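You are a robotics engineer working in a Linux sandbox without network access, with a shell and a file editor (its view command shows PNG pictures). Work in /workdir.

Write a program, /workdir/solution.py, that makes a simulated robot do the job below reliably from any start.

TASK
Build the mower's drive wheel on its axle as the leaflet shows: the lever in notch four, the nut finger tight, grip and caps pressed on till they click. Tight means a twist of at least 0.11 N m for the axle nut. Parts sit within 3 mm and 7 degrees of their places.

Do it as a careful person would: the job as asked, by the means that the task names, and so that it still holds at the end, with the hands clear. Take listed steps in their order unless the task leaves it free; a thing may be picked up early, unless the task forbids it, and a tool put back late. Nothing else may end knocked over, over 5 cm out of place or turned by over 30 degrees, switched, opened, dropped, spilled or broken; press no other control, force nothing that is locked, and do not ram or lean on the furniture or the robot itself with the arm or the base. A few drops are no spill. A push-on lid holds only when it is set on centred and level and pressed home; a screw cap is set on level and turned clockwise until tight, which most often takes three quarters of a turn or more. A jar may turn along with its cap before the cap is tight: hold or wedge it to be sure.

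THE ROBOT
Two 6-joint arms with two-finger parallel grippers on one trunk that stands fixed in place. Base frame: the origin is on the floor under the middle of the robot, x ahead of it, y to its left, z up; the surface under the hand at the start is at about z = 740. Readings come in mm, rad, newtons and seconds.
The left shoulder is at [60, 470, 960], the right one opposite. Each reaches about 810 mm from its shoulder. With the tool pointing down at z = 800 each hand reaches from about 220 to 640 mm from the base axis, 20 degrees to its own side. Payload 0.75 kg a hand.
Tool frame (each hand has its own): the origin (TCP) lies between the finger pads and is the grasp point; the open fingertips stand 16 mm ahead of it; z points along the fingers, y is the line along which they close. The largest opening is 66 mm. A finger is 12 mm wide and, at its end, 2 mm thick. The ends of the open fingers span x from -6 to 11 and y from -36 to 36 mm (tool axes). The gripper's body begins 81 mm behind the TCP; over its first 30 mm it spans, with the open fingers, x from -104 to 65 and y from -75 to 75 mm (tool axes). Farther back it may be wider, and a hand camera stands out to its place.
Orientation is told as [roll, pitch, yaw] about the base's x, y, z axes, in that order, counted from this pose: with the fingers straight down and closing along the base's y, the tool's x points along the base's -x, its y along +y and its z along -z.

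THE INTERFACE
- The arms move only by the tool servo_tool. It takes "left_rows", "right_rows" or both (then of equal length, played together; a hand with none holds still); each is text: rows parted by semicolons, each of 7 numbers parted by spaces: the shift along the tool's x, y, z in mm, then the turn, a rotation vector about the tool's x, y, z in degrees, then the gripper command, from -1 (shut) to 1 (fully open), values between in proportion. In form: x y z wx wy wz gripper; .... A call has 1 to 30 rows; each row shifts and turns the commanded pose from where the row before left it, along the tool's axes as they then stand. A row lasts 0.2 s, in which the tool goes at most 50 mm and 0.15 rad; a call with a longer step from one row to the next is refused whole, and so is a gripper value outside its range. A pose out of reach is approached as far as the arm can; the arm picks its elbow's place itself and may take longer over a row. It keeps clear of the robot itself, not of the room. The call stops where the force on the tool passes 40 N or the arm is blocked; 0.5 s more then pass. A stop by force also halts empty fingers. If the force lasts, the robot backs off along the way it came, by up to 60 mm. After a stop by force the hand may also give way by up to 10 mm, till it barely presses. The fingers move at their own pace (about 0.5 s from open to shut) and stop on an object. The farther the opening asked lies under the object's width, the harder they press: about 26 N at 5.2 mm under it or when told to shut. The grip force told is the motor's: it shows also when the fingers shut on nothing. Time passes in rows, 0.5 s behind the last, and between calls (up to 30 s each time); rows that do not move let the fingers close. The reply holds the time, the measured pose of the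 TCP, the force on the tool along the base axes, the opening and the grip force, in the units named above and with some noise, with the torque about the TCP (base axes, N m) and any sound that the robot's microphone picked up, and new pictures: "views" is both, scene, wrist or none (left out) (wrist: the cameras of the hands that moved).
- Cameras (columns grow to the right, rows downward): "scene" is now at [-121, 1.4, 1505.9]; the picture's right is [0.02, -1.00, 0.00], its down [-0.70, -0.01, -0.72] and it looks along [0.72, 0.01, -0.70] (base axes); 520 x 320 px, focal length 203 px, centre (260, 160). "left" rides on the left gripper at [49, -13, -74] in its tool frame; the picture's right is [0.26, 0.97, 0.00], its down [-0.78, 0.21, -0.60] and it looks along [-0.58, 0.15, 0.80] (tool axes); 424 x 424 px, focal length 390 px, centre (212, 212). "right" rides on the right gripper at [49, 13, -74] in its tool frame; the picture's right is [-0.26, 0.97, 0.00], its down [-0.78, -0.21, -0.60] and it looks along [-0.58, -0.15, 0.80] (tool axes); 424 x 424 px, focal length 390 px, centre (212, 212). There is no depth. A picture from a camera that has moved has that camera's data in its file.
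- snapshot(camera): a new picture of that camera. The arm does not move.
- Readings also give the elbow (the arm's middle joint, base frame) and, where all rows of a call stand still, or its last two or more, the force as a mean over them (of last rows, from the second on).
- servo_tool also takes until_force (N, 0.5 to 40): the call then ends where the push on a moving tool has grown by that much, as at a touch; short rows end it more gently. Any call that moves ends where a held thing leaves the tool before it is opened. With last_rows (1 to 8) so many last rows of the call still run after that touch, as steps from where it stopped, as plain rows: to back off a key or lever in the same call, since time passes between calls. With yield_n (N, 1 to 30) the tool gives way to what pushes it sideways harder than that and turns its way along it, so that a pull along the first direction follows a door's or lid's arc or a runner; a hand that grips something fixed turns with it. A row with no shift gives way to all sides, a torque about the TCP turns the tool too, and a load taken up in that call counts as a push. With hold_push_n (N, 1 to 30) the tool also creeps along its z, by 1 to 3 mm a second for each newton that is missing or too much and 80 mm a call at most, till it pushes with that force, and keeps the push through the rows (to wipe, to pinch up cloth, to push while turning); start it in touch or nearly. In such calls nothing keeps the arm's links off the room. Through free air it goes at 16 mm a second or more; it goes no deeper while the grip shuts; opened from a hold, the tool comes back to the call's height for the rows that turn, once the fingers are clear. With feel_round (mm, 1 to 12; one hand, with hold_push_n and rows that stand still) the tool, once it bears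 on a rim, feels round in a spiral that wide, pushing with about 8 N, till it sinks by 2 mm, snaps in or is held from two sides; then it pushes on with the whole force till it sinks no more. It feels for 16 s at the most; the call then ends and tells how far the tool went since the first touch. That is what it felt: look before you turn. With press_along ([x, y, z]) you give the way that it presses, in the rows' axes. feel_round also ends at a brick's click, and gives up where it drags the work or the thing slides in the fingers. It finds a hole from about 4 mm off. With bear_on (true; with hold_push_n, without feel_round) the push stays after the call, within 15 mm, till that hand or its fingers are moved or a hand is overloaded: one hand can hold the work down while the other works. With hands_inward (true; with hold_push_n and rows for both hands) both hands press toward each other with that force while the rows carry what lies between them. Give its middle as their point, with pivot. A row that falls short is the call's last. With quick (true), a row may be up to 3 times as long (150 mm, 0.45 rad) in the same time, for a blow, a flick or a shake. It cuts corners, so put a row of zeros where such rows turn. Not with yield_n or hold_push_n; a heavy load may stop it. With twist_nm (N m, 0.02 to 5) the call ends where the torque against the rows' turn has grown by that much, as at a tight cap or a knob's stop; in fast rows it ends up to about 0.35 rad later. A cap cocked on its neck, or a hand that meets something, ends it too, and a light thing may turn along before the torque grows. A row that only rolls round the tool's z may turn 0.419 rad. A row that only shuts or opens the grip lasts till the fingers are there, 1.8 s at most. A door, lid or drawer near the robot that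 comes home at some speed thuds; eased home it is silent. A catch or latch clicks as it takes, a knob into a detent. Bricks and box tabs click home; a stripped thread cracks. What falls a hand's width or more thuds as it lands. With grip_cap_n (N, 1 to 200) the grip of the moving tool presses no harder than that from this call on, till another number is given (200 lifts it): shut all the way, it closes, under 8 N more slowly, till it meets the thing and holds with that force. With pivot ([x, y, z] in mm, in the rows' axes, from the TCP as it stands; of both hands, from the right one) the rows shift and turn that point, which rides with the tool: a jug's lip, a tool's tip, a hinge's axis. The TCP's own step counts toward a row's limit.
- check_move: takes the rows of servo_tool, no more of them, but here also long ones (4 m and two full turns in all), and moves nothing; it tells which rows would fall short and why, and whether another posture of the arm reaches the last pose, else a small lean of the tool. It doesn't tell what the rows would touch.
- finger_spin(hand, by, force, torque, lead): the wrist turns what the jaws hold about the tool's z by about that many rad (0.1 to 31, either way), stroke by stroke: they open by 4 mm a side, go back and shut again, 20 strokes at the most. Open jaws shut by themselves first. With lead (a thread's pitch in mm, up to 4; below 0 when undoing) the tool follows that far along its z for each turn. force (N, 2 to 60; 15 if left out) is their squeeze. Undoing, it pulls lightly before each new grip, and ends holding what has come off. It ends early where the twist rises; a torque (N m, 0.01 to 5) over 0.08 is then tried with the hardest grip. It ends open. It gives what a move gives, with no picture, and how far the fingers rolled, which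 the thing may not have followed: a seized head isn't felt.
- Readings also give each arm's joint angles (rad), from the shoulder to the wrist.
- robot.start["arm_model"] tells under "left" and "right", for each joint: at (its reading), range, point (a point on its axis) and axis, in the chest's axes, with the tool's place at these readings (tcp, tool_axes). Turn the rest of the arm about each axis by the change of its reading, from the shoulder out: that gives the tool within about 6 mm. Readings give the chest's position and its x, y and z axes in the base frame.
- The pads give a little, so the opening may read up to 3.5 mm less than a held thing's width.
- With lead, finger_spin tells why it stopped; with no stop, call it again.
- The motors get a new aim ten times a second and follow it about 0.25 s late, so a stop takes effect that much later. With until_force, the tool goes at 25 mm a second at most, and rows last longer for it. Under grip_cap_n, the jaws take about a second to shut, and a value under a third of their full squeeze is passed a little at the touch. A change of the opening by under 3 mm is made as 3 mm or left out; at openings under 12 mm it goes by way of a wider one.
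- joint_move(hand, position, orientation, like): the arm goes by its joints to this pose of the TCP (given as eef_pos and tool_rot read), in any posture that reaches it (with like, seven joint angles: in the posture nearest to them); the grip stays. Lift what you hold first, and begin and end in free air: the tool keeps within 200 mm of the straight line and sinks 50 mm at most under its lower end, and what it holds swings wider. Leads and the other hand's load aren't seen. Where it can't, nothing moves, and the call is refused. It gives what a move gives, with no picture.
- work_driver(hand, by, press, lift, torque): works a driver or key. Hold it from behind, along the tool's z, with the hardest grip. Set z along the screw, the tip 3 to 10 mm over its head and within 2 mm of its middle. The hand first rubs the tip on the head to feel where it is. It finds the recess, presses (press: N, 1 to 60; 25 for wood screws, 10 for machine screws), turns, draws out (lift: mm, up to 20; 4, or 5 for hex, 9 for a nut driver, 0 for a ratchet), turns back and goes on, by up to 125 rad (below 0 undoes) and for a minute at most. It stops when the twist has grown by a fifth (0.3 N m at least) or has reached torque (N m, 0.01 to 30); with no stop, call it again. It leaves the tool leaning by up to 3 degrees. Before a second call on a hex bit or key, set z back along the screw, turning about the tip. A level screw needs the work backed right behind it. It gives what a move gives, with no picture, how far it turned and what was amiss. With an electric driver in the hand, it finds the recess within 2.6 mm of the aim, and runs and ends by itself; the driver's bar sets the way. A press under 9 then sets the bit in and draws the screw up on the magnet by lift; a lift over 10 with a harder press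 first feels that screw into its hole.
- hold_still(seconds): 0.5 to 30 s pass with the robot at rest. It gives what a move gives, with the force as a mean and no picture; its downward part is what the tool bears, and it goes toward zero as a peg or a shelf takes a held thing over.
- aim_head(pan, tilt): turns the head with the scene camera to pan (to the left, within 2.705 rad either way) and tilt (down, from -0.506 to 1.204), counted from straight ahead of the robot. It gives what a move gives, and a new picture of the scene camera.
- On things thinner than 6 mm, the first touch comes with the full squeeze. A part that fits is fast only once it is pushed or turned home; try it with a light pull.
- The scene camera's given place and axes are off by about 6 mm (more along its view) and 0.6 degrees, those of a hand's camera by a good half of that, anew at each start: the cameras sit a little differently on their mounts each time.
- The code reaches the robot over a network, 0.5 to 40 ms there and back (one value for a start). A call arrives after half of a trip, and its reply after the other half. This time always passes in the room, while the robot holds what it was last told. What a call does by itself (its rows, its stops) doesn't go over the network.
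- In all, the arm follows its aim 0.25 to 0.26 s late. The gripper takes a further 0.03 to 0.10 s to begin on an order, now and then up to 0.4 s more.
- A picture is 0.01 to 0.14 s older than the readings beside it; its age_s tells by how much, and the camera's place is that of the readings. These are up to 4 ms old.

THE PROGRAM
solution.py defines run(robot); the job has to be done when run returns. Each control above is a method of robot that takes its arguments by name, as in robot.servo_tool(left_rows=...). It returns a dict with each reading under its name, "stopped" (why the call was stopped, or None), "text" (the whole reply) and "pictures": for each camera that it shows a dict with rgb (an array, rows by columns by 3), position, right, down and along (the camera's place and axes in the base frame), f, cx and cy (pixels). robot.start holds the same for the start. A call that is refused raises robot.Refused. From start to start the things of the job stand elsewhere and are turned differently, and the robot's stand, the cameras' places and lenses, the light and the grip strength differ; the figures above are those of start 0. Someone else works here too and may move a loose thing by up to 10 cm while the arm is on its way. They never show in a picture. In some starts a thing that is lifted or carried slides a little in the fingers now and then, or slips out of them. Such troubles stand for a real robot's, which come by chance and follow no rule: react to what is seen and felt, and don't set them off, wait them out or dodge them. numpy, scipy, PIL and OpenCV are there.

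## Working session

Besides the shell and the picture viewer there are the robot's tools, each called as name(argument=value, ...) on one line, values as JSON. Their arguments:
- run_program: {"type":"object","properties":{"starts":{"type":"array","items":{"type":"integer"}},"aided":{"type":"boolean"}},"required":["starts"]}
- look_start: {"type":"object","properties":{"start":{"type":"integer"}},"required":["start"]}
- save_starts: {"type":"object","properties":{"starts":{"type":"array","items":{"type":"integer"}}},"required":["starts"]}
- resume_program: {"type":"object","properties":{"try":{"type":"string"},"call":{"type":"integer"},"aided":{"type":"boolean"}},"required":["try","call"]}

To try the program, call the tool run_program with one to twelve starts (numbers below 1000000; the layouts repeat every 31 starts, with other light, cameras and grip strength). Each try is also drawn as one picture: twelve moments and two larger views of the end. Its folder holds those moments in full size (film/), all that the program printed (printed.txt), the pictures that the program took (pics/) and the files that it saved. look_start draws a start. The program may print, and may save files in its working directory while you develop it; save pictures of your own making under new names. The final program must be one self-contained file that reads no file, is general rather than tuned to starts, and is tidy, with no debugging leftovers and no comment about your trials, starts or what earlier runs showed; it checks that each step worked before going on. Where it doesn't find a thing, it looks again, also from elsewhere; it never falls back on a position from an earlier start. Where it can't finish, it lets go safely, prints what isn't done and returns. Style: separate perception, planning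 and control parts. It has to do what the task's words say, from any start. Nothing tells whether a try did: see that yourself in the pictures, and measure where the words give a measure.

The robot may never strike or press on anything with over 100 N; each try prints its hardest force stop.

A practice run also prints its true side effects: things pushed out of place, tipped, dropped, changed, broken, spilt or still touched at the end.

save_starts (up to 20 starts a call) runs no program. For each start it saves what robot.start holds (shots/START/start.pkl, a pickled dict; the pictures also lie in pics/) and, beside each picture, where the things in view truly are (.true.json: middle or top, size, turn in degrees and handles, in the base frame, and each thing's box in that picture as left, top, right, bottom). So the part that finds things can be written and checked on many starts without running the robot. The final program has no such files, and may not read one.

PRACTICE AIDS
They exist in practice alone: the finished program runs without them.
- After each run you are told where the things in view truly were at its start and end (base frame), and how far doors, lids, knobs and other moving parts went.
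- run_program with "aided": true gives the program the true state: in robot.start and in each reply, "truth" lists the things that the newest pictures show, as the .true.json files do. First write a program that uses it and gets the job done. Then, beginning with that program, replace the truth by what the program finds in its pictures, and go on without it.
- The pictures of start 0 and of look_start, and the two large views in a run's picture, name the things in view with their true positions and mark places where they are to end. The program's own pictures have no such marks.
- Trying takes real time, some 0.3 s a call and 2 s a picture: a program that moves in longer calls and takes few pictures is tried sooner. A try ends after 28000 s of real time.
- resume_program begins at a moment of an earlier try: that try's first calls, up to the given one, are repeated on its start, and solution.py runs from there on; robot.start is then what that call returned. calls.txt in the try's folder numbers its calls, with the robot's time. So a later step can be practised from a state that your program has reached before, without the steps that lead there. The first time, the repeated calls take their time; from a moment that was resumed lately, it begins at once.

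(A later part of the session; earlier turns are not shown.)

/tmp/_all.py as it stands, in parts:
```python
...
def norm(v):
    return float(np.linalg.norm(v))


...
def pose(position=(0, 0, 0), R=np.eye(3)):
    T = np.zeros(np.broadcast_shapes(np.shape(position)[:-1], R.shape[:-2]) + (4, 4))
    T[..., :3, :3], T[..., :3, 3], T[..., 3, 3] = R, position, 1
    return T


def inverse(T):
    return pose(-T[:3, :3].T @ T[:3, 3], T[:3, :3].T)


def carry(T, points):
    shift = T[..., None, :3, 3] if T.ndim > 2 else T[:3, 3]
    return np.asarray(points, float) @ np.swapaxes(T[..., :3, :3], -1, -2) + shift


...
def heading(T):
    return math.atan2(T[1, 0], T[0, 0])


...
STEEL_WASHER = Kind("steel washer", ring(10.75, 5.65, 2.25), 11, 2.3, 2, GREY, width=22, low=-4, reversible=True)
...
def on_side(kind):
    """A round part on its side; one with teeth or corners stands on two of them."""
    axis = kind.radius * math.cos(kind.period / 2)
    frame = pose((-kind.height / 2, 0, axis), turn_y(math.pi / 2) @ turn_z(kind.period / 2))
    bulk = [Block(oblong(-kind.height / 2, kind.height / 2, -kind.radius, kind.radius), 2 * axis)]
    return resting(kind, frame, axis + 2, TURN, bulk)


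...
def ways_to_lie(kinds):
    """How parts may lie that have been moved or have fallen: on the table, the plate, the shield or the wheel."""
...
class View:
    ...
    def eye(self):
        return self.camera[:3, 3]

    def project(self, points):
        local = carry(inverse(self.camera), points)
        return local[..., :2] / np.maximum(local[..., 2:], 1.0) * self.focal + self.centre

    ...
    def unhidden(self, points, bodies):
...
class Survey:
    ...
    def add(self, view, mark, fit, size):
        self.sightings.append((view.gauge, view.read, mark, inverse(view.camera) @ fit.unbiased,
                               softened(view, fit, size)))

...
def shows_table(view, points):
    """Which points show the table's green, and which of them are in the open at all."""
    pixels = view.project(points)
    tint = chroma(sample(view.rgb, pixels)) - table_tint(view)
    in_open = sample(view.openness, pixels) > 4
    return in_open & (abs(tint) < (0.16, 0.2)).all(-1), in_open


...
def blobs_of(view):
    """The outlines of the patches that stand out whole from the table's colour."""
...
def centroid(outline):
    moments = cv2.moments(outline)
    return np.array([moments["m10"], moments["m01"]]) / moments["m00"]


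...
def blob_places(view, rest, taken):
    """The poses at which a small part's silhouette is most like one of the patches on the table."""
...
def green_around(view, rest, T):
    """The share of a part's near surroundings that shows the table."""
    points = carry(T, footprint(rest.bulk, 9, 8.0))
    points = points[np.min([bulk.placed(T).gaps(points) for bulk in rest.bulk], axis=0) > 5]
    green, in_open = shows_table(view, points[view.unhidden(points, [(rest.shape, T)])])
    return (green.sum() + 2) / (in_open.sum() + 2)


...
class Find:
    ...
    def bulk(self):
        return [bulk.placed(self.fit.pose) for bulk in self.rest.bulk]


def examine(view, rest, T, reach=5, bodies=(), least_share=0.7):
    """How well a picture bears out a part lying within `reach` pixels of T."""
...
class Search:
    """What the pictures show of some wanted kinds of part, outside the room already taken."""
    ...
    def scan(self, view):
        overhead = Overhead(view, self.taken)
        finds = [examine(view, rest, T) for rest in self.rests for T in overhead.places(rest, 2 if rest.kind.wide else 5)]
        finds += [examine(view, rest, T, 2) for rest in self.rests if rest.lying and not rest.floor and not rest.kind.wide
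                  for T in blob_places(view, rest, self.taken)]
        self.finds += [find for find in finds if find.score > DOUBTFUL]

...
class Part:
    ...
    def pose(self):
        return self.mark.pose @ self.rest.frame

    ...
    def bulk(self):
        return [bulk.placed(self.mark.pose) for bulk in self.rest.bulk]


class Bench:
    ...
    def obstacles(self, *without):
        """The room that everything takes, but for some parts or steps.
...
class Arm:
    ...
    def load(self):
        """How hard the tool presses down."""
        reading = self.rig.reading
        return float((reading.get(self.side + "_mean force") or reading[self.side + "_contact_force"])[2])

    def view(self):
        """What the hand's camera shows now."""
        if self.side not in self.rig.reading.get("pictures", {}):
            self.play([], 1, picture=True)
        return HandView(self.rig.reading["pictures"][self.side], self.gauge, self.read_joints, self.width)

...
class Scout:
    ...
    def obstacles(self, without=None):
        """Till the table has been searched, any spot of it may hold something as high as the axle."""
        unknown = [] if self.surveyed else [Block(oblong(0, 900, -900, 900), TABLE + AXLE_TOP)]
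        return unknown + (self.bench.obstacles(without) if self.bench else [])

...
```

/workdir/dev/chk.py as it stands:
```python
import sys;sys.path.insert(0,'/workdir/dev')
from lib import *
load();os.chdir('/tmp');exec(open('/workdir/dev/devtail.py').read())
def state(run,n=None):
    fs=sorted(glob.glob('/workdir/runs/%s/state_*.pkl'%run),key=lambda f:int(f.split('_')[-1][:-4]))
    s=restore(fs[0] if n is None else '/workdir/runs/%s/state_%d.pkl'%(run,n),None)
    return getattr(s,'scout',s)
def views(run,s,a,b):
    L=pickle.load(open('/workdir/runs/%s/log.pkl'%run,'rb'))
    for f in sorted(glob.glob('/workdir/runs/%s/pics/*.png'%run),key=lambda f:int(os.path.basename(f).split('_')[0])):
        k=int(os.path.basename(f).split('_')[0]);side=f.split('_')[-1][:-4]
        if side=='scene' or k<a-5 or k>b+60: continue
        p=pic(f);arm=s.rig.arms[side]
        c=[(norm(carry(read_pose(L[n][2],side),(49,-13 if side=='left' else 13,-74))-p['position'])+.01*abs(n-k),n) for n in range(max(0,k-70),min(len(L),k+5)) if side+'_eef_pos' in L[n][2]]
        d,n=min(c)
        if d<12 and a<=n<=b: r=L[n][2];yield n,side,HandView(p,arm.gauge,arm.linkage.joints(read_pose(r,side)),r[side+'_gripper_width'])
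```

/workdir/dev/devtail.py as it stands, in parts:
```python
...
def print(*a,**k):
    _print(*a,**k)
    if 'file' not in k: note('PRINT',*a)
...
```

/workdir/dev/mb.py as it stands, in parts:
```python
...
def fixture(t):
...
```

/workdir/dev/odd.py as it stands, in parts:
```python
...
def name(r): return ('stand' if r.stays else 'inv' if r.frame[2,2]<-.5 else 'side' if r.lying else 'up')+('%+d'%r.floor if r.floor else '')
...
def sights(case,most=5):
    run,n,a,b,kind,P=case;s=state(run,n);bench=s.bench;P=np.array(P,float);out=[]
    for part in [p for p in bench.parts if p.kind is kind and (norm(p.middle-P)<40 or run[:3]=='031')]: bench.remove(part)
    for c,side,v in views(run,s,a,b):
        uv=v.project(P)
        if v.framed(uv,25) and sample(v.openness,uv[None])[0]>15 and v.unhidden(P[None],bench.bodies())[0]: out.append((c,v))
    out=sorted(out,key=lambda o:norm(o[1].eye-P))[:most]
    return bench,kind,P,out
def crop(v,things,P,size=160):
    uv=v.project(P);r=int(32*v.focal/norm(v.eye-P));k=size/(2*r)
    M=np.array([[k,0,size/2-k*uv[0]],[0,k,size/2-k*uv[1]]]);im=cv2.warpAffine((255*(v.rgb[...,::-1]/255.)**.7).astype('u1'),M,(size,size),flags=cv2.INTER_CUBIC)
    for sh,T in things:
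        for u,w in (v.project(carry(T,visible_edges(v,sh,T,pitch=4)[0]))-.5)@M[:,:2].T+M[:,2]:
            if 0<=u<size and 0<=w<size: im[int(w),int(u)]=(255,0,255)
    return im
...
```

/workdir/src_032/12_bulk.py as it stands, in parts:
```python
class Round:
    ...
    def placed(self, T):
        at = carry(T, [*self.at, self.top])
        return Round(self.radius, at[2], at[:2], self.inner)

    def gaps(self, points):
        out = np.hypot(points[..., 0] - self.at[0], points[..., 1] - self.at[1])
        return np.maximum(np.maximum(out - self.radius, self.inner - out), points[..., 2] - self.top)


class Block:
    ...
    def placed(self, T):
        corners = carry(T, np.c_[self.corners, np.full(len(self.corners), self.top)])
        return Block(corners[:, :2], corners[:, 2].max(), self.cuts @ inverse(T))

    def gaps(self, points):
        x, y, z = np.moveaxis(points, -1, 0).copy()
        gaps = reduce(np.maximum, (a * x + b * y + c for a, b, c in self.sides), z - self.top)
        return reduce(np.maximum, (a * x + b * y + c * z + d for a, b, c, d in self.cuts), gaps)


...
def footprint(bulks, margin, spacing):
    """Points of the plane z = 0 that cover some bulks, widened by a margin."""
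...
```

```bash
cd /workdir && ./st 039_start94 "odd steel washer" | grep -v "hunt 0 of" | head -c 4500; echo; echo ------; grep -n "MEDDLE\|CHECKPOINT\|rivals\|found\|PRINT\|TRUTH" runs/039_start106/notes.txt | tail -32 | cut -c1-260
```

```text
 734 CHECKPOINT odd steel washer
 735 aim [-0.2 0.1 0.1]
 737 aim [-0.1 0.1 0.]
 739 aim [1.3 0.3 -0.]
 741 aim [0.2 0 0.]
 742 closer steel washer [0. 11.] [506.8 -20.9] 0.56 0.0
 743 aim [0.1 2.7 0.8]
 745 aim [-0.3 1.1 1.9]
 747 aim [0. -0.2 0.1]
 749 aim [0. 0 0.]
 751 aim [0.1 0.1 -0.9]
 753 aim [0. 0.4 0.2]
 755 aim [0.2 -0.1 0.1]
 757 aim [-0.5 -1.9 -0.2]
 759 aim [0.1 -0.4 -0.1]
 761 aim [-0.2 -0.6 0.2]
 763 aim [0.1 0.2 0.1]
 765 aim [-0.3 -0.1 0.1]
 767 aim [0.3 0 0.1]
 769 aim [0.1 0.5 -0.1]
 771 aim [0.4 -0.1 0.3]
 773 aim [0 0.4 0.]
 775 aim [0 0.1 0.2]
 776 closer steel washer [1. 0.] [308.7 -621.5] 0.57 0.66
 777 aim [0 -1.7 -1.]
 778 closer steel washer [1. 0.] [308.7 -621.5] 0.57 0.41
 778 rivals [(np.float64(0.61), 0.61, 1, 0.0, 320.0, -630.0), (np.float64(0.58), 0.66, 1, 0.0, 313.0, -629.0), (np.float64(0.57), 0.66, 1, 0.0, 313.0,
 778 MEDDLED
 778 steel washer right cost 2.5 lean -33.0 via None
 779 aim [-0.3 0.2 -0.1]
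 780 PRINT the steel washer is not where it was
 785 aim [0.3 -0.1 0.3]
 787 aim [0.3 0 0.5]
 788 closer steel washer [0. 11.] [314.9 -626.7] 0.61 0.0
 789 aim [0.6 -0.6 0.2]
 790 closer steel washer [1. 0.] [462.7 -612.2] 0.53 0.0
 791 aim [-0.3 0.2 -0.3]
 792 closer steel washer [0. 11.] [436.2 -617.2] 0.52 0.4
 793 aim [-0.3 0.1 -0.5]
 794 closer steel washer [1. 0.] [440.9 -616.3] 0.49 0.0
 795 aim [0.4 0 -0.9]
 796 closer steel washer [1. 0.] [308.2 -622.8] 0.49 0.64
 797 aim [-0.3 0.1 -0.2]
 798 closer steel washer [1. 0.] [318.3 -625.3] 0.64 0.46
 799 aim [0.3 -0.2 0.3]
 800 closer steel washer [1. 0.] [308.2 -622.8] 0.49 0.42
 801 aim [-1.1 -0.5 -1.2]
 802 closer steel washer [1. 0.] [318.3 -625.3] 0.64 0.61
 802 rivals [(np.float64(0.61), 0.61, 1, 0.0, 315.0, -637.0), (np.float64(0.57), 0.72, 1, 0.0, 313.0, -629.0), (np.float64(0.57), 0.64, 1, 0.0, 318.0,
 802 steel washer right cost 8.1 lean 38.0 via None
 803 aim [3. -0.3 0.1]
 809 lower [3.3 0.3 1.4] 7.4
 810 shut steel washer 19.7 off [-0.6 0.1 1.2 1.3 -0.1 1.1]
 812 held 0.61 153 19.7 [2.5 -1. 4.4 0.3 4.4 0.3]
 813 aim [-0.5 0.1 0.5]
 814 STOP the held thing left the tool
 815 aim [0.5 -0.7 -0.]
 815 PRINT the steel washer is not in the fingers, which stand at 0 mm
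 819 aim [0.1 0.1 0.8]
 821 aim [0. 0.2 1.]
 822 closer steel washer [1. 0.] [445.2 -482.] 0.69 0.63
 823 aim [-1. -0.6 -1.1]
 824 closer steel washer [1. 0.] [387.4 -457.5] 0.66 0.0
 825 aim [-0.2 0.1 0.1]
 826 closer steel washer [1. 0.] [445.2 -482.] 0.69 0.0
 827 aim [0.4 -0.9 0.2]
 828 closer steel washer [1. 0.] [261.5 -522.3] 0.64 0.0
 829 aim [-0.4 0.1 -0.3]
 830 closer steel washer [0. 11.] [348.3 -464.1] 0.47 0.36
 831 aim [0.3 0.1 0.1]
 832 closer steel washer [1. 0.] [478.2 -532.2] 0.46 0.0
 832 rivals [(np.float64(0.44), 0.69, 1, 0.0, 445.0, -482.0), (np.float64(0.42), 0.63, 1, 0.0, 445.0, -479.0), (np.float64(0.41), np.float64(0.47), 0,
 832 steel washer right cost 0.2 lean 7.0 via None
 833 aim [-0.1 -0.3 -0.5]
 837 STOP the force on the tool passed its limit at 40 N (the readings are from after the stop)
 838 aim [0.1 0 0.1]
 838 PRINT the right arm was stopped: stopped in row 11 (right hand): the force on the tool passed its limit at 40 N (the readings are from after the 
 841 steel washer right cost 0.2 lean 7.0 via None
 842 aim [0.6 -0.1 1.3]
 845 STOP the force on the tool passed its limit at 40 N (the readings are from after the stop)
 846 aim [-0.1 0 0.1]
 846 PRINT the right arm was stopped: stopped in row 6 (right hand): the force on the tool passed its limit at 40 N (the readings are from after the s
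 850 aim [0.6 0.2 0.6]
 852 aim [-0.2 0.1 0.1]
 853 closer steel washer [1. 0.] [446.7 -482.8] 0.7 0.56
 854 aim [-1.3 -1.4 -0.8]
 855 closer steel washer [1. 0.] [390.8 -458.8] 0.65 0.0
 856 aim [-0.2 0 0.1]
 857 closer steel washer [1. 0.] [446.7 -482.8] 0.7 0.0
 858 aim [0.9 -0.4 -0.1]
 859 closer steel washer [1. 0.] [468.9 -550.3] 0.63 0.0
 860 aim [0.9 -0.2 -0.8]
 861 closer steel washer [1. 0.] [264.3 -523.4] 0.62 0.0
 862 aim [-0.9 0.3 -0.9]
 863 closer steel washer [0. 11.] [345.8 -459.4] 0.51 0.0
 864 aim [-0.2 0.2 0.2]
 865 closer steel washer [0. 11.] [473.1 -615.9] 0.48 0.0
 866 aim [0.1 0.3 0.3]
 867 closer steel washer [1. 0.] [553.5 -579.2] 0.56 0.51
 868 aim [1.1 -0.3 -0.7]
 869 closer steel washer [1. 0.] [553.5 -579.2] 0.56 0.6
 869 rivals [(np.float64(0.57), 0.6, 1, 0.0, 557.0, -585.0), (np.float64(0.56), 0.56, 1, 0.0, 553.0, -579.0), (np.float64(0.54), 0.51, 1, 0.0, 549.0, 
 869 steel washer right cost 0.6 lean -7.
------
627: 701 CHECKPOINT steel washer
628: 701 MEDDLE steel washer side
644: 725    TRUTH [418.0, 304.0, 750.0] yaw -1.0 tilt 90 z -4.0
645: 725 CHECKPOINT odd steel washer
709: 783   rivals [(np.float64(0.72), 0.72, 1, 0.0, 309.0, -733.0), (np.float64(0.64), 0.64, 1, 0.0, 310.0, -731.0), (np.float64(0.52), np.float64(0.62), 0, 0.0, 440.0, -727.0), (np.float64(0.51), np.float64(0.58), 0, 0.0, 439.0, -714.0), (np.float64(0.51), np
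710: 783   found steel washer 0.62 [ 0. 11.] [ 440.5 -727.2  753. ] -136
711: 783 MEDDLED
712: 783 PRINT there is no way to take the steel washer
760: 836   rivals [(np.float64(0.62), 0.62, 1, 0.0, 310.0, -733.0), (np.float64(0.44), np.float64(0.52), 0, 0.0, 414.0, 305.0), (np.float64(0.42), np.float64(0.47), 0, 0.0, 415.0, 305.0), (np.float64(0.42), np.float64(0.46), 0, 0.0, 415.0, 305.0)]
761: 836   found steel washer 0.52 [ 0. 11.] [414.  305.2 753. ] 92
794: 877    TRUTH [400.0, -115.0, 820.0] yaw -75.0 tilt 177 z 78.0
795: 877 CHECKPOINT axle nut
816: 903    TRUTH [400.0, -115.0, 837.0] yaw 137.0 tilt 0 z 92.0
824: 914    TRUTH [400.0, -115.0, 836.0] yaw -14.0 tilt 0 z 91.0
828: 920    TRUTH [400.0, -115.0, 835.0] yaw 166.0 tilt 0 z 90.0
832: 926    TRUTH [400.0, -115.0, 835.0] yaw -14.0 tilt 0 z 90.0
836: 931    TRUTH [400.0, -115.0, 834.0] yaw 167.0 tilt 0 z 89.0
840: 938    TRUTH [400.0, -115.0, 833.0] yaw -13.0 tilt 0 z 88.0
844: 943    TRUTH [400.0, -115.0, 832.0] yaw 167.0 tilt 0 z 87.0
848: 948    TRUTH [400.0, -115.0, 832.0] yaw -13.0 tilt 0 z 87.0
852: 954    TRUTH [400.0, -115.0, 831.0] yaw 166.0 tilt 0 z 86.0
856: 960    TRUTH [400.0, -115.0, 830.0] yaw -14.0 tilt 0 z 85.0
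860: 966    TRUTH [400.0, -115.0, 829.0] yaw 166.0 tilt 0 z 84.0
864: 972    TRUTH [400.0, -115.0, 829.0] yaw -14.0 tilt 0 z 84.0
868: 977    TRUTH [400.0, -115.0, 828.0] yaw 167.0 tilt 0 z 83.0
872: 984    TRUTH [400.0, -115.0, 827.0] yaw -13.0 tilt 0 z 82.0
878: 990    TRUTH [400.0, -115.0, 827.0] yaw -13.0 tilt 0 z 82.0
887: 999    TRUTH [400.0, -115.0, 827.0] yaw -13.0 tilt 0 z 82.0
892:1002    TRUTH [400.0, -115.0, 827.0] yaw -13.0 tilt 0 z 82.0
893:1002 CHECKPOINT hub cap
929:1045    TRUTH [400.0, -115.0, 822.0] yaw 32.0 tilt 0 z 63.0
931:1047 PRINT The wheel is built.
```

```bash
cd /workdir && ls shots | tr '\n' ' '; python3 - <<'E'
import json,glob,numpy as np,collections
D=collections.defaultdict(list)
for d in sorted(glob.glob('shots/*'),key=lambda s:int(s.split('/')[1])):
    th={}
    for f in glob.glob(d+'/**/*.true.json',recursive=True):
        j=json.load(open(f))
        L=j if isinstance(j,list) else j.get('things',j)
        for t in L: th[(t['name'],tuple(t.get('centre',t.get('middle'))))]=t
    fx=[t for (n,_),t in th.items() if 'fixture' in n or 'axle' in n and 'nut' not in n or 'plate' in n]
    if d.endswith('/0'): print([ (t['name'],t['centre'],t.get('size')) for t in th.values()])
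    if not fx: continue
    c=np.array(fx[0]['centre'])
    for (n,p),t in th.items(): D[n].append(np.r_[np.array(p)-c,p[:2]])
for n,v in D.items(): v=np.array(v);print(n.ljust(22),len(v),v.min(0).round(),v.max(0).round())
E
```

```text
0 1 10 11 12 13 14 15 16 17 18 19 2 20 3 4 5 6 7 8 9 [('height lever', [540.0, -368.0, 753.0], [157.0, 28.0, 26.0]), ('dust shield', [549.0, -151.0, 747.0], [114.0, 114.0, 15.0]), ('pinion gear', [296.0, -416.0, 747.0], [32.0, 31.0, 14.0]), ('ball bearing', [277.0, 214.0, 744.0], [28.0, 28.0, 9.0]), ('ball bearing', [226.0, 68.0, 744.0], [28.0, 28.0, 9.0]), ('spacer sleeve', [342.0, 323.0, 750.0], [17.0, 17.0, 20.0]), ('drive wheel', [502.0, 235.0, 763.0], [187.0, 187.0, 46.0]), ('lever grip', [437.0, -221.0, 751.0], [22.0, 22.0, 28.0]), ('pinion cap', [301.0, -250.0, 744.0], [17.0, 17.0, 8.0]), ('hub cap', [324.0, -156.0, 758.0], [46.0, 46.0, 37.0])]
```

```bash
cd /workdir && cat > /tmp/a.py <<'E'
exec(open('/workdir/dev/odd.py').read().split("if __name__")[0])
for case in [('039_start94',734,734,778,STEEL_WASHER,(386,147,750)),('039_start106',725,725,840,STEEL_WASHER,(418,304,750))]:
    bench,kind,P,out=sights(case,8)
    print([(c,round(norm(v.eye-P))) for c,v in out])
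    row=[crop(v,[],P) for c,v in out];row+=[np.zeros((160,160,3),'u1')]*(8-len(row))
    rows=globals().get('rows',[])+[np.hstack(row)]
    rest=on_side(kind)
    for c,v in out:
        bl=[(round(cv2.contourArea(b)),centroid(b).round()) for b in blobs_of(v) if norm(centroid(b)-v.project(P))<25]
        ps=[T for T in blob_places(v,rest,bench.obstacles()) if norm(T[:2,3]-P[:2])<15]
        print(c,bl,[(round(examine(v,rest,T,2).score,2),round(57.3*heading(T))) for T in ps])
cv2.imwrite('/workdir/v/b.png',np.vstack(rows))
E
python3 /tmp/a.py 2>&1 | head -c 3000
```

```text
[(738, 328), (737, 352)]
738 [] []
737 [] []
[(729, 152), (820, 154), (731, 155), (737, 297), (819, 297), (727, 299), (835, 307), (733, 321)]
729 [(342, array([204., 183.]))] [(np.float64(0.38), 86), (np.float64(0.38), -91)]
820 [(327, array([198., 175.]))] [(np.float64(0.45), 92), (np.float64(0.44), -91)]
731 [(459, array([204., 180.]))] [(np.float64(0.42), 92), (np.float64(0.42), -85)]
737 [(166, array([275.,  86.]))] [(np.float64(0.4), 97), (np.float64(0.42), -85)]
819 [(90, array([233., 126.]))] [(np.float64(0.43), 86), (np.float64(0.47), -91)]
727 [(94, array([215., 197.]))] [(np.float64(0.49), 92), (np.float64(0.49), -91)]
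835 [(82, array([112., 174.]))] [(np.float64(0.46), 92), (np.float64(0.44), -91)]
733 [(86, array([230., 225.]))] []
```

View /workdir/v/b.png

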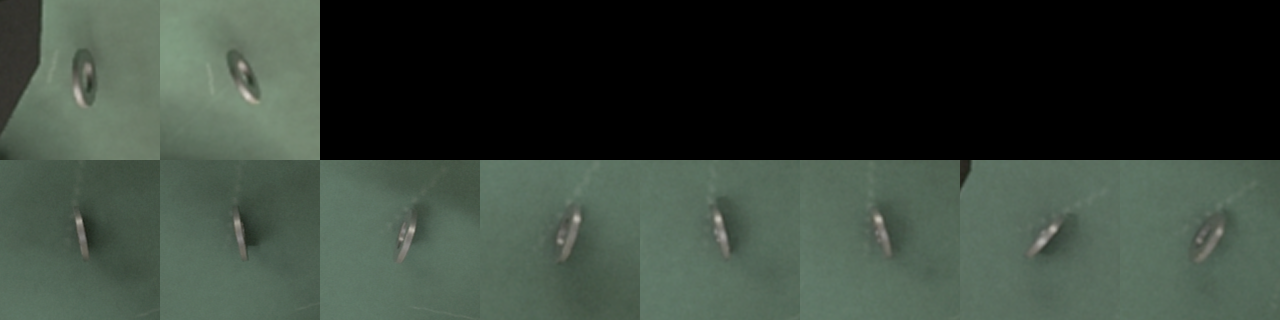

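```bash
cd /workdir && cat src/12_bulk.py && cat > dev/false.py <<'E'
exec(open('/workdir/dev/odd.py').read().split("if __name__")[0])
def clear_around(view, rest, T, taken):
    points = carry(T, footprint(rest.bulk, 9, 8.0))
    points = points[np.min([bulk.placed(T).gaps(points) for bulk in rest.bulk], axis=0) > 5]
    rays = view.eye - points
    sights = points + np.arange(0, 100, 12)[:, None, None] * rays / rays[:, 2:]
    free = np.min([bulk.gaps(sights).min(0) for bulk in taken], axis=0) > 5
    green, in_open = shows_table(view, points[free & view.unhidden(points, [(rest.shape, T)])])
    return round((green.sum() + 2) / (in_open.sum() + 2),2),int(in_open.sum())
if __name__=='__main__':
  ims=[]
  for run,n,a,b in [('039_start94',734,770,812),('039_start106',725,770,800)]:
    s=state(run,n);bench=s.bench;kind=STEEL_WASHER
    for c,side,v in views(run,s,a,b):
        if v.eye[1]>-300: continue
        S=Search([kind],[r for r in ways_to_lie([kind]) if not r.floor],bench.obstacles());S.scan(v)
        for f in sorted(S.finds,key=lambda f:-f.score)[:2]:
            P=carry(f.fit.pose,f.rest.middle)
            print(run,c,name(f.rest),P[:2].round(),round(f.score,2),round(f.fit.support,2),round(green_around(v,f.rest,f.fit.pose),2),clear_around(v,f.rest,f.fit.pose,bench.obstacles()))
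            ims.append(crop(v,[(f.rest.shape,f.fit.pose)],P))
  ims=ims[:32];ims+=[ims[0]*0]*(-len(ims)%8)
  cv2.imwrite('/workdir/v/b.png',np.vstack([np.hstack(ims[i:i+8]) for i in range(0,len(ims),8)]))
E
time python3 dev/false.py 2>&1 | head -c 4000
```

```text
class Round:
    """The room that an upright disc or ring takes, from the table up to `top`."""

    def __init__(self, radius, top, at=(0, 0), inner=-math.inf):
        self.radius, self.top, self.at, self.inner = radius, top, np.array(at, float), inner

    def placed(self, T):
        at = carry(T, [*self.at, self.top])
        return Round(self.radius, at[2], at[:2], self.inner)

    def gaps(self, points):
        out = np.hypot(points[..., 0] - self.at[0], points[..., 1] - self.at[1])
        return np.maximum(np.maximum(out - self.radius, self.inner - out), points[..., 2] - self.top)


class Block:
    """The room that a convex outline takes, from the table up to `top`, less what some planes cut off."""

    def __init__(self, corners, top, cuts=()):
        self.corners, self.top, self.cuts = np.array(corners, float), top, np.reshape(cuts, (-1, 4))
        self.at = self.corners.mean(0)
        self.radius = float(np.linalg.norm(self.corners - self.at, axis=1).max())
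        self.sides = ConvexHull(self.corners).equations

    def placed(self, T):
        corners = carry(T, np.c_[self.corners, np.full(len(self.corners), self.top)])
        return Block(corners[:, :2], corners[:, 2].max(), self.cuts @ inverse(T))

    def gaps(self, points):
        x, y, z = np.moveaxis(points, -1, 0).copy()
        gaps = reduce(np.maximum, (a * x + b * y + c for a, b, c in self.sides), z - self.top)
        return reduce(np.maximum, (a * x + b * y + c * z + d for a, b, c, d in self.cuts), gaps)


def oblong(x0, x1, y0, y1):
    return [(x0, y0), (x1, y0), (x1, y1), (x0, y1)]


def footprint(bulks, margin, spacing):
    """Points of the plane z = 0 that cover some bulks, widened by a margin."""
    points = []
    for bulk in bulks:
        if isinstance(bulk, Round):
            for radius in np.arange(bulk.radius + margin, 0, -spacing):
                points.append(arc(radius, 0, 360, 2 + math.ceil(TURN * radius / spacing), bulk.at)[1:])
        else:
            low, high = bulk.corners.min(0) - margin, bulk.corners.max(0) + margin
            points.append(np.transpose(grid(*(np.linspace(a, b, 1 + math.ceil((b - a) / spacing))
                                              for a, b in zip(low, high)))))
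    return np.pad(np.vstack(points), ((0, 0), (0, 1)))
039_start94 775 up [ 308. -622.] 0.57 0.57 0.83 (np.float64(1.0), 7)
039_start94 775 side [ 329. -628.] 0.47 0.47 0.79 (np.float64(1.0), 7)
039_start94 776 up [ 313. -629.] 0.66 0.66 0.74 (np.float64(1.0), 8)
039_start94 778 up [ 320. -630.] 0.61 0.61 0.79 (np.float64(1.0), 8)
039_start94 778 side [ 473. -610.] 0.5 0.5 0.88 (np.float64(0.88), 14)
039_start94 787 side [ 316. -627.] 0.61 0.61 0.94 (np.float64(1.0), 9)
039_start94 787 up [ 464. -612.] 0.53 0.58 0.79 (np.float64(0.87), 13)
039_start94 789 up [ 314. -629.] 0.72 0.72 0.74 (np.float64(1.0), 8)
039_start94 796 up [ 318. -625.] 0.64 0.64 0.74 (np.float64(1.0), 9)
039_start94 796 side [ 449. -629.] 0.48 0.48 1.0 (np.float64(1.0), 6)
039_start94 799 up [ 314. -622.] 0.46 0.46 0.63 (np.float64(1.0), 0)
039_start94 800 up [ 320. -630.] 0.61 0.61 0.79 (np.float64(1.0), 8)
039_start94 805 up [ 314. -626.] 0.74 0.74 0.67 (np.float64(1.0), 7)
039_start106 771 up [ 309. -733.] 0.72 0.72 0.63 (np.float64(1.0), 8)
039_start106 771 side [ 439. -725.] 0.58 0.58 0.89 (np.float64(0.82), 9)
039_start106 775 side [ 439. -714.] 0.58 0.58 0.89 (np.float64(0.93), 12)
039_start106 777 side [ 440. -727.] 0.62 0.62 1.0 (np.float64(1.0), 6)
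039_start106 777 up [ 304. -726.] 0.55 0.55 0.63 (np.float64(1.0), 7)
039_start106 779 up [ 298. -729.] 0.63 0.63 0.58 (np.float64(0.9), 8)
039_start106 781 up [ 310. -731.] 0.64 0.64 0.63 (np.float64(1.0), 8)
039_start106 796 up [ 310. -733.] 0.61 0.61 0.86 (np.float64(1.0), 7)
real	0m9.017s
user	0m8.648s
sys	0m0.547s
```

View /workdir/v/b.png

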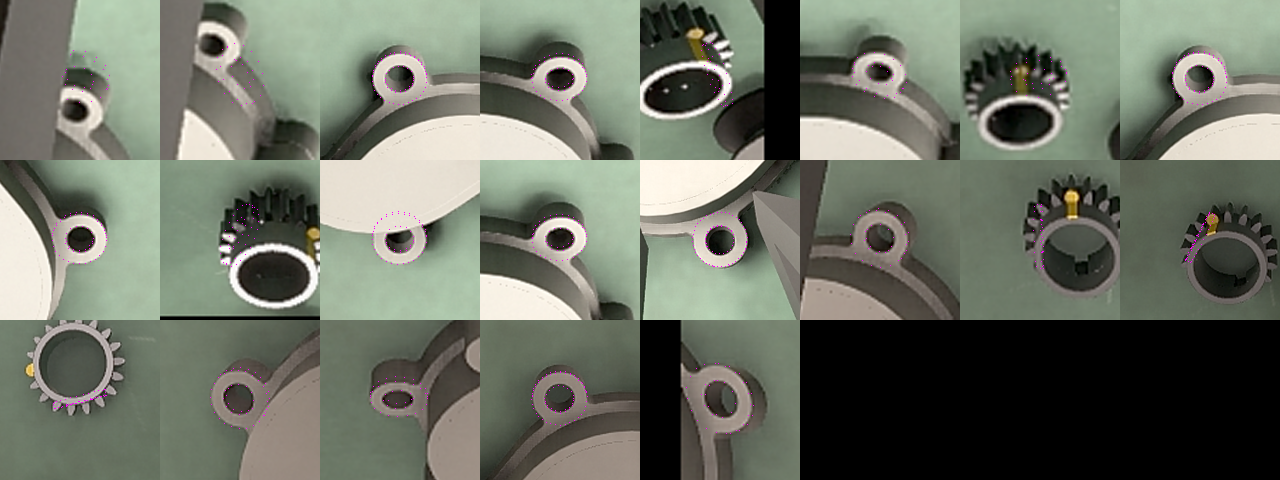

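```bash
cd /workdir && cat > /tmp/a.py <<'E'
import pickle,glob,numpy as np,collections
R={}
for f in sorted(glob.glob('runs/0[23]*_start*/log.pkl')):
    st=int(f.split('start')[1].split('/')[0])
    if st%31 in R: continue
    try: L=pickle.load(open(f,'rb'))
    except Exception as e: continue
    if L[0][2].get('clock',9)>1: continue
    th={}
    for n,kw,r in L[:150]:
        for t in r.get('truth',[]): th.setdefault(t['name'],t)
    R[st%31]=th
parts={'height lever','dust shield','pinion gear','ball bearing','spacer sleeve','drive wheel','lever grip','pinion cap','hub cap','axle nut','steel washer','bronze washer','bronze bushing'}
print(sorted({n for th in R.values() for n in th}-parts))
for k,th in sorted(R.items()):
    fx=[t for n,t in th.items() if 'deck' in n or 'fixture' in n or 'plate' in n or 'bracket' in n]
    ys=[t['centre'][1] for n,t in th.items() if n in parts]
    print(k,[(t['name'],t['centre'][:2]) for t in fx][:1],'parts y',min(ys),max(ys),[(n[:9],int(t['centre'][0]),int(t['centre'][1]),int(t['size'][0]),int(t['size'][2])) for n,t in th.items() if n not in parts and t not in fx])
E
python3 /tmp/a.py | head -c 7000
```

```text
['camshaft', 'crank gear', 'drive hub', 'drive pulley', 'leaflet', 'sump cover']
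0 [] parts y -416.0 379.0 [('crank gea', 450, -620, 40, 22), ('sump cove', 302, -714, 194, 53), ('camshaft', 470, -710, 75, 80), ('drive pul', 525, -615, 48, 18), ('leaflet', 752, -24, 420, 265)]
1 [] parts y -477.0 355.0 [('sump cove', 302, -714, 194, 53), ('camshaft', 470, -710, 75, 80), ('drive pul', 525, -615, 48, 18), ('leaflet', 723, 34, 420, 265), ('crank gea', 450, -620, 40, 22)]
2 [] parts y -548.0 401.0 [('sump cove', 352, -764, 194, 53), ('crank gea', 500, -670, 40, 22), ('camshaft', 520, -760, 75, 80), ('drive pul', 575, -665, 48, 18), ('leaflet', 798, -73, 420, 265)]
3 [] parts y -597.0 205.0 [('leaflet', 806, -153, 420, 265), ('crank gea', 500, -770, 40, 22), ('drive pul', 575, -765, 48, 18), ('camshaft', 520, -860, 75, 80), ('sump cove', 352, -864, 194, 53)]
4 [] parts y -542.0 315.0 [('crank gea', 500, -720, 40, 22), ('sump cove', 352, -814, 194, 53), ('leaflet', 808, -166, 420, 265), ('drive pul', 575, -715, 48, 18), ('camshaft', 520, -810, 75, 80)]
5 [] parts y -502.0 327.0 [('sump cove', 352, -764, 194, 53), ('drive pul', 575, -665, 48, 18), ('leaflet', 795, -27, 420, 265), ('crank gea', 500, -670, 40, 22), ('camshaft', 520, -760, 75, 80)]
6 [] parts y -592.0 255.0 [('crank gea', 450, -720, 40, 22), ('sump cove', 302, -814, 194, 53), ('drive pul', 525, -715, 48, 18), ('camshaft', 470, -810, 75, 80), ('leaflet', 760, -208, 420, 265)]
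7 [] parts y -521.0 450.0 [('sump cove', 402, -714, 194, 53), ('crank gea', 550, -620, 40, 22), ('camshaft', 570, -710, 75, 80), ('leaflet', 794, 23, 420, 265), ('drive pul', 625, -615, 48, 18)]
8 [] parts y -353.0 305.0 [('sump cove', 352, -764, 194, 53), ('crank gea', 500, -670, 40, 22), ('camshaft', 520, -760, 75, 80), ('drive pul', 575, -665, 48, 18), ('leaflet', 806, -89, 420, 265)]
9 [] parts y -472.0 255.0 [('crank gea', 450, -720, 40, 22), ('sump cove', 302, -814, 194, 53), ('drive pul', 525, -715, 48, 18), ('camshaft', 470, -810, 75, 80), ('leaflet', 760, -203, 420, 265)]
10 [] parts y -496.0 348.0 [('sump cove', 402, -814, 194, 53), ('crank gea', 550, -720, 40, 22), ('leaflet', 836, -198, 420, 265), ('drive pul', 625, -715, 48, 18)]
11 [] parts y -549.0 255.0 [('crank gea', 450, -720, 40, 22), ('sump cove', 302, -814, 194, 53), ('drive pul', 525, -715, 48, 18), ('camshaft', 470, -810, 75, 80), ('leaflet', 756, -188, 420, 265)]
12 [] parts y -526.0 359.0 [('leaflet', 736, -33, 420, 265), ('crank gea', 450, -620, 40, 22), ('sump cove', 302, -714, 194, 53), ('camshaft', 470, -710, 75, 80), ('drive pul', 525, -615, 48, 18)]
13 [] parts y -545.0 255.0 [('crank gea', 450, -720, 40, 22), ('sump cove', 302, -814, 194, 53), ('drive pul', 525, -715, 48, 18), ('camshaft', 470, -810, 75, 80), ('leaflet', 730, -38, 420, 265), ('drive hub', 545, -965, 52, 32)]
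14 [] parts y -502.0 351.0 [('leaflet', 750, -98, 420, 265), ('sump cove', 352, -764, 194, 53), ('crank gea', 500, -670, 40, 22), ('camshaft', 520, -760, 75, 80), ('drive pul', 575, -665, 48, 18)]
15 [] parts y -510.0 305.0 [('sump cove', 352, -764, 194, 53), ('crank gea', 500, -670, 40, 22), ('camshaft', 520, -760, 75, 80), ('drive pul', 575, -665, 48, 18), ('leaflet', 790, -88, 420, 265)]
16 [] parts y -407.0 380.0 [('sump cove', 352, -764, 194, 53), ('crank gea', 500, -670, 40, 22), ('camshaft', 520, -760, 75, 80), ('drive pul', 575, -665, 48, 18), ('leaflet', 783, -63, 420, 265)]
17 [] parts y -464.0 405.0 [('sump cove', 452, -664, 194, 53), ('crank gea', 600, -570, 40, 22), ('camshaft', 620, -660, 75, 80), ('leaflet', 882, -25, 420, 265), ('drive pul', 675, -565, 48, 18)]
18 [] parts y -563.0 255.0 [('leaflet', 758, -48, 420, 265), ('crank gea', 500, -720, 40, 22), ('sump cove', 352, -814, 194, 53), ('drive pul', 575, -715, 48, 18)]
19 [] parts y -368.0 355.0 [('sump cove', 402, -714, 194, 53), ('crank gea', 550, -620, 40, 22), ('camshaft', 570, -710, 75, 80), ('leaflet', 822, 11, 420, 265), ('drive pul', 625, -615, 48, 18)]
20 [] parts y -637.0 305.0 [('leaflet', 829, -135, 420, 265), ('crank gea', 550, -770, 40, 22), ('drive pul', 625, -765, 48, 18), ('sump cove', 402, -864, 194, 53)]
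```

```bash
cd /workdir && cat > /tmp/a.py <<'E'
exec(open('/workdir/dev/chk.py').read())
seen=set()
for d in sorted(glob.glob('/workdir/runs/0[23][1-9]_start*'),reverse=True):
    st=int(d.split('start')[1])%31
    if st in seen: continue
    try:
        L=pickle.load(open(d+'/log.pkl','rb'))
        if L[0][2]['clock']>1: continue
        b=state(os.path.basename(d)).bench
    except Exception as e: continue
    seen.add(st);F=inverse(b.fixture.pose);th={}
    for n,kw,r in L[:150]:
        for t in r.get('truth',[]): th.setdefault(t['name'],t)
    ext=np.vstack([carry(F@p.mark.pose,footprint(p.rest.bulk,0,8.)) for p in b.parts]);mid=np.array([carry(F,p.mark.pose[:3,3]) for p in b.parts])
    print(st,b.fixture.pose[:2,3].round(),round(57.3*heading(b.fixture.pose)),'edges',ext[:,0].min().round(),ext[:,0].max().round(),'orig',mid[:,0].min().round(),mid[:,0].max().round(),[(n[:5],round(carry(F,th[n]['centre'])[0]-th[n]['size'][0]/2)) for n in ('crank gear','drive pulley','sump cover') if n in th])
E
python3 /tmp/a.py | head -c 4000; cat dev/neg3.py dev/neg.py | head -c 3500; ./st 039_start113 "bronze washer" | grep -v " aim " | head -c 3000
```

```text
6 [ 398. -114.] -90 edges -416.0 493.0 orig -370.0 477.0 [('crank', 585), ('drive', 576), ('sump ', 603)]
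4 [ 451. -120.] -91 edges -438.0 437.0 orig -429.0 428.0 [('crank', 580), ('drive', 570), ('sump ', 598)]
3 [ 456. -164.] -90 edges -435.0 466.0 orig -371.0 452.0 [('crank', 586), ('drive', 578), ('sump ', 603)]
2 [457. -60.] -90 edges -475.0 499.0 orig -466.0 485.0 [('crank', 590), ('drive', 581), ('sump ', 606)]
1 [402. -12.] -90 edges -409.0 478.0 orig -395.0 462.0 [('crank', 588), ('drive', 579), ('sump ', 605)]
0 [398. -12.] -90 edges -403.0 432.0 orig -393.0 401.0 [('crank', 589), ('drive', 580), ('sump ', 605)]
20 [ 506. -162.] -90 edges -478.0 529.0 orig -470.0 472.0 [('crank', 588), ('drive', 579), ('sump ', 604)]
19 [504. -16.] -90 edges -426.0 369.0 orig -370.0 353.0 [('crank', 584), ('drive', 574), ('sump ', 601)]
17 [552.  33.] -90 edges -386.0 510.0 orig -369.0 500.0 [('crank', 583), ('drive', 574), ('sump ', 601)]
13 [ 401. -114.] -90 edges -425.0 448.0 orig -372.0 431.0 [('crank', 587), ('drive', 578), ('sump ', 603)]
10 [ 501. -109.] -89 edges -471.0 434.0 orig -462.0 381.0 [('crank', 592), ('drive', 584), ('sump ', 607)]
7 [497. -15.] -90 edges -478.0 523.0 orig -464.0 506.0 [('crank', 585), ('drive', 576), ('sump ', 603)]
14 [449. -69.] -91 edges -510.0 452.0 orig -416.0 436.0 [('crank', 581), ('drive', 571), ('sump ', 599)]
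12 [399. -12.] -90 edges -387.0 520.0 orig -373.0 511.0 [('crank', 589), ('drive', 581), ('sump ', 605)]
9 [ 399. -117.] -90 edges -458.0 375.0 orig -444.0 357.0 [('crank', 583), ('drive', 574), ('sump ', 600)]
8 [445. -63.] -90 edges -386.0 344.0 orig -369.0 287.0 [('crank', 587), ('drive', 578), ('sump ', 604)]
11 [ 403. -115.] -90 edges -386.0 443.0 orig -369.0 434.0 [('crank', 585), ('drive', 575), ('sump ', 603)]
5 [448. -64.] -90 edges -438.0 452.0 orig -424.0 438.0 [('crank', 586), ('drive', 578), ('sump ', 603)]
18 [ 447. -114.] -90 edges -447.0 456.0 orig -370.0 448.0 [('crank', 586), ('drive', 577), ('sump ', 603)]
16 [453. -65.] -90 edges -450.0 350.0 orig -442.0 342.0 [('crank', 584), ('drive', 575), ('sump ', 602)]
15 [451. -65.] -90 edges -387.0 461.0 orig -370.0 445.0 [('crank', 585), ('drive', 576), ('sump ', 602)]
exec(open('/workdir/dev/neg.py').read().split("def tint_of")[0])
def one(f):
    d,v=kept(f);i=d['step'];F=d['expected']@inverse(STEPS[i].seat) if STEPS[i].kind is not GRIP else d['fixture']
    if d['truth'] is None or norm(np.array(d['truth']['centre'][:2])-d['expected'][:2,3])>(70 if i==0 else 8): return []
    bodies=[(FIXTURE,F)]+[(STEPS[j].kind.shape,F@T) for j,T in d['built'].items() if j!=i]
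    t=time.time();fit=fit_built(v,STEPS[i].kind,d['expected'],STEPS[i].depth+2,bodies);out=[(i,1,fit.support+seal_evidence(v,STEPS[i].kind,fit.pose,bodies),time.time()-t,57*tilt_of(fit.pose),d['truth']['tilt'],f)]
    if fit.pose[2,3]-d['expected'][2,3]<2.5:
        bodies.append((STEPS[i].kind.shape,fit.pose))
        for j in (i+1,):
            if j<len(STEPS):
                s=STEPS[j];t=time.time();fit=fit_built(v,s.kind,F@s.seat,s.depth+2,bodies)
                if fit.count>30: out.append((j,0,fit.support+seal_evidence(v,s.kind,fit.pose,bodies),time.time()-t,57*tilt_of(fit.pose),0,f))
    return out
only=[int(a) for a in sys.argv[2:]] or range(14)
R=sum(Pool(2).map(one,[f for f in sorted(glob.glob('/workdir/runs/%s_start*/keep/*_built.pkl'%sys.argv[1])) if pickle.load(open(f,'rb'))['step'] in only]),[])
np.set_printoptions(precision=2)
for i,s in enumerate(STEPS):
    txt='%-14s'%s.kind.name
    for pos in (1,0):
        A=np.array([r[2:6] for r in R if r[0]==i and r[1]==pos])
        if len(A): txt+=' %s n%d %s t%.0f'%('-+'[pos],len(A),np.percentile(A[:,0],[0,50,100]),A[:,1].max())
    print(txt,[(r[6].split('start')[1].split('/')[0],round(float(r[2]),2),round(r[4]),r[5]) for r in R if r[0]==i and r[1] and (r[4]>3 or r[5]>3)])
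exec(open('/workdir/dev/chk.py').read())
from multiprocessing import Pool
def kept(f):
    d=pickle.load(open(f,'rb'));v=HandView.__new__(HandView);View.__init__(v,d['pic'],d['camera'],[(finger_shape(d['opening']),d['tool'])]);v.tool=d['tool'];v.opening=d['opening']
    return d,v
def tint_of(view,kind,T,bodies):
    pixels = np.clip(view.project(carry(T, kind.shape.edges(T, view.eye, 3.0)[0])), 0, view.size)
    pixels = np.transpose(grid(*np.linspace(pixels.min(0), pixels.max(0), 24).T));rays=view.rays(pixels)
    depth=kind.shape.hit(T,view.eye,rays);ok=np.isfinite(depth)&(sample(view.openness,pixels)>2)
    for sh,B in bodies: ok&=sh.hit(B,view.eye,rays)>depth-1
    if ok.sum()<10: return np.array([9,9.])
    return chroma(sample(view.rgb,pixels[ok]).mean(0))-table_tint(view)
def one(f):
    d,v=kept(f);i=d['step'];F=d['expected']@inverse(STEPS[i].seat) if STEPS[i].kind is not GRIP else d['fixture']
    if d['truth'] is None or norm(np.array(d['truth']['centre'][:2])-d['expected'][:2,3])>(70 if i==0 else 8): return []
    bodies=[(FIXTURE,F)]+[(STEPS[j].kind.shape,F@T) for j,T in d['built'].items()]
    fit=fit_built(v,STEPS[i].kind,d['expected'],STEPS[i].depth+2,bodies);out=[(i,1,fit.support,fit.count,*tint_of(v,STEPS[i].kind,fit.pose,bodies),f)]
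    if fit.pose[2,3]-d['expected'][2,3]<2.5:
        bodies.append((STEPS[i].kind.shape,fit.pose))
        for j in (i+1,i+2):
            if j<len(STEPS) and (j==i+1 or STEPS[j].seat[0,3]!=STEPS[i+1].seat[0,3]):
                s=STEPS[j];fit=fit_built(v,s.kind,F@s.seat,s.depth+2,bodies)
                if fit.count>30: out.append((j,0,fit.support,fit.count,*tint_of(v,s.kind,fit.pose,bodies),f))
    return out
if __name__=='__main__':
    R=sum(Pool(8).map(one,sorted(glob.glob('/workdir/runs/%s_start*/keep/*_built.pkl'%sys.argv[1]))),[])
    for i,s in enumerate
 331 CHECKPOINT bronze washer
 331 bronze washer right cost 0.2 lean 7.0 via None
 338 lower [1.1 0.1 0.4] 2.3
 339 shut bronze washer 22.8 off [1. 0 0.7 -0.1 -1.8 0.1]
 341 held 0.82 222 22.8 [0.1 -0.2 -0.6 0.3 -0.3 0.]
 344 held 0.71 220 22.8 [0.2 -0.1 0.1 -0.1 -1.4 -0.]
 348 dipped 57 53.9 [-0.8 0.5 20.7 0.3 0.3 -0.2] [-0.4 -1.2 0.4] 22.8 663.6  => 55.0 t1
 353 dipped 51 48.2 [0.3 0.7 15. 0.2 0 0.3] [1.5 0.2 1.2] 22.8 668.4  => 49.0 t1
 355 down 40.7 [0.4 0.8 7.5 0.2 0 0.2] [0.7 0.6 1.7] 22.8 670.1  => 42.0 t1
 357 down 33.8 [0.6 0.8 0.6 0.2 -0.1 0.2] [1. 0.9 2.2] 22.8 671.9  => 35.0 t1
 363 built bronze washer 0.59 0.59 110 [0.1 -1.6 23.9 -47.3 -0.3 0.1]
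 363 TRUTH [500.0, -122.0, 776.0] yaw 40.0 tilt 0 z 34.0
 365 built bronze washer 0.67 0.67 101 [0.3 -1. 27.5 -49.5 -0.3 -0.1]
 365 TRUTH [500.0, -122.0, 776.0] yaw 40.0 tilt 0 z 34.0
 365 PRINT the bronze washer stands 27 mm above its seat
 377 tamp [-0.5 -0.8 3.9] 1.6 15.6 right lean 20
 378 tamp [-1. -0.4 -3.5] 1.9 15.6 right lean 20
 379 tamp [-0.4 0.2 -10.6] 2.6 15.6 right lean 20
 380 tamp [-0.2 0.6 -16.8] 1.7 15.6 right lean 20
 381 tamp [0.4 0.9 -22.1] 0.4 15.6 right lean 20
 382 tamp [1.2 0.8 -27.6] 2.5 15.6 right lean 20
 383 tamp [2.2 1.4 -28.5] 8.6 16.0 right lean 20
 384 press 6 [2.1 1.1 35.1] [0 -0.6 0.5] [3.5 3.5 12.6] 13.27 1
 385 press 12 [2.1 0.8 35.1] [0. -0.6 0.2] [6.1 4.1 17.1] 16.56 1
 386 press 18 [1. 0.3 35.3] [-0.1 -0.1 0.2] [1.3 0.7 17.8] 21.1 1
 387 press 24 [1.2 0.1 35.] [0.1 -0.3 0.2] [1.9 3.4 33.2] 32.74 1
 387 tamped 32.0 34.0
 395 built bronze washer 0.59 0.59 89 [0. 0 0 0.2 3.5 -0.1]
 395 TRUTH [500.0, -123.0, 775.0] yaw 40.0 tilt 0 z 34.0
 397 built bronze washer 0.65 0.65 101 [0.1 -1. 27.2 -49.3 -0.4 -0.]
 397 TRUTH [500.0, -123.0, 775.0] yaw 40.0 tilt 0 z 34.0
 397 PRINT the bronze washer stands 27 mm above its seat
 407 tamp [-0.3 -0.9 7.2] 1.0 15.6 right lean 20
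 408 tamp [1.1 -0.4 1.6] 2.5 15.6 right lean 20
 409 tamp [0.3 -0.3 -6.1] 1.0 15.6 right lean 20
 410 tamp [-0.1 -0.4 -11.7] 0.9 15.6 right lean 20
 411 tamp [0. -0.5 -18.6] 1.5 15.6 right lean 20
 412 tamp [0.7 1.2 -23.7] 0.8 15.6 right lean 20
 413 tamp [2.5 1.4 -26.3] 2.9 16.0 right lean 20
 414 tamp [2.9 1. -28.2] 8.8 15.6 right lean 20
 415 press 6 [1.9 -1.3 35.5] [-0.2 -0.3 0.2] [-0.5 -2.7 7.4] 8.12 1
 416 press 12 [2. -1.4 35.3] [-0.2 -0.3 0.] [0.5 -2.5 13.2] 13.2 1
 417 press 18 [2.2 -0.9 35.2] [0 -0.2 0.4] [1.1 -2.7 21.8] 21.65 1
 418 press 24 [2.3 -1.1 35.3] [0.1 -0.4 0.] [2.7 0.4 27.7] 26.49 1
 419 press 30 [2.4 -1.3 35.2] [0 -0.3 0.1] [3.3 -0.1 34.2] 32.81 1
 419 tamped 32.2 34.0
 427 built bronze washer 0.59 0.59 90 [-0.2 -0.1 0.9 -0.7 -1.6 0.1]
 427 TRUTH [500.0, -123.0, 775.0] yaw 39.0 tilt 0 z 34.0
 429 built bronze washer 0.65 0.65 101 [0.1 -0.9 27.2 -49.4 -0.3 -0.1]
 429 TRUTH [500.0, -123.0, 775.0] yaw 39.0 tilt 0 z 34.0
 429 PRINT the bronze washer stands 27 mm above its seat
 435 lower [2. 1. 1.3] 0.8
 436 lower [1.6 0.6 -0.7] 0.9
 437 shut bronze washer 0.0 off [1.2 0 -1.2 -
```

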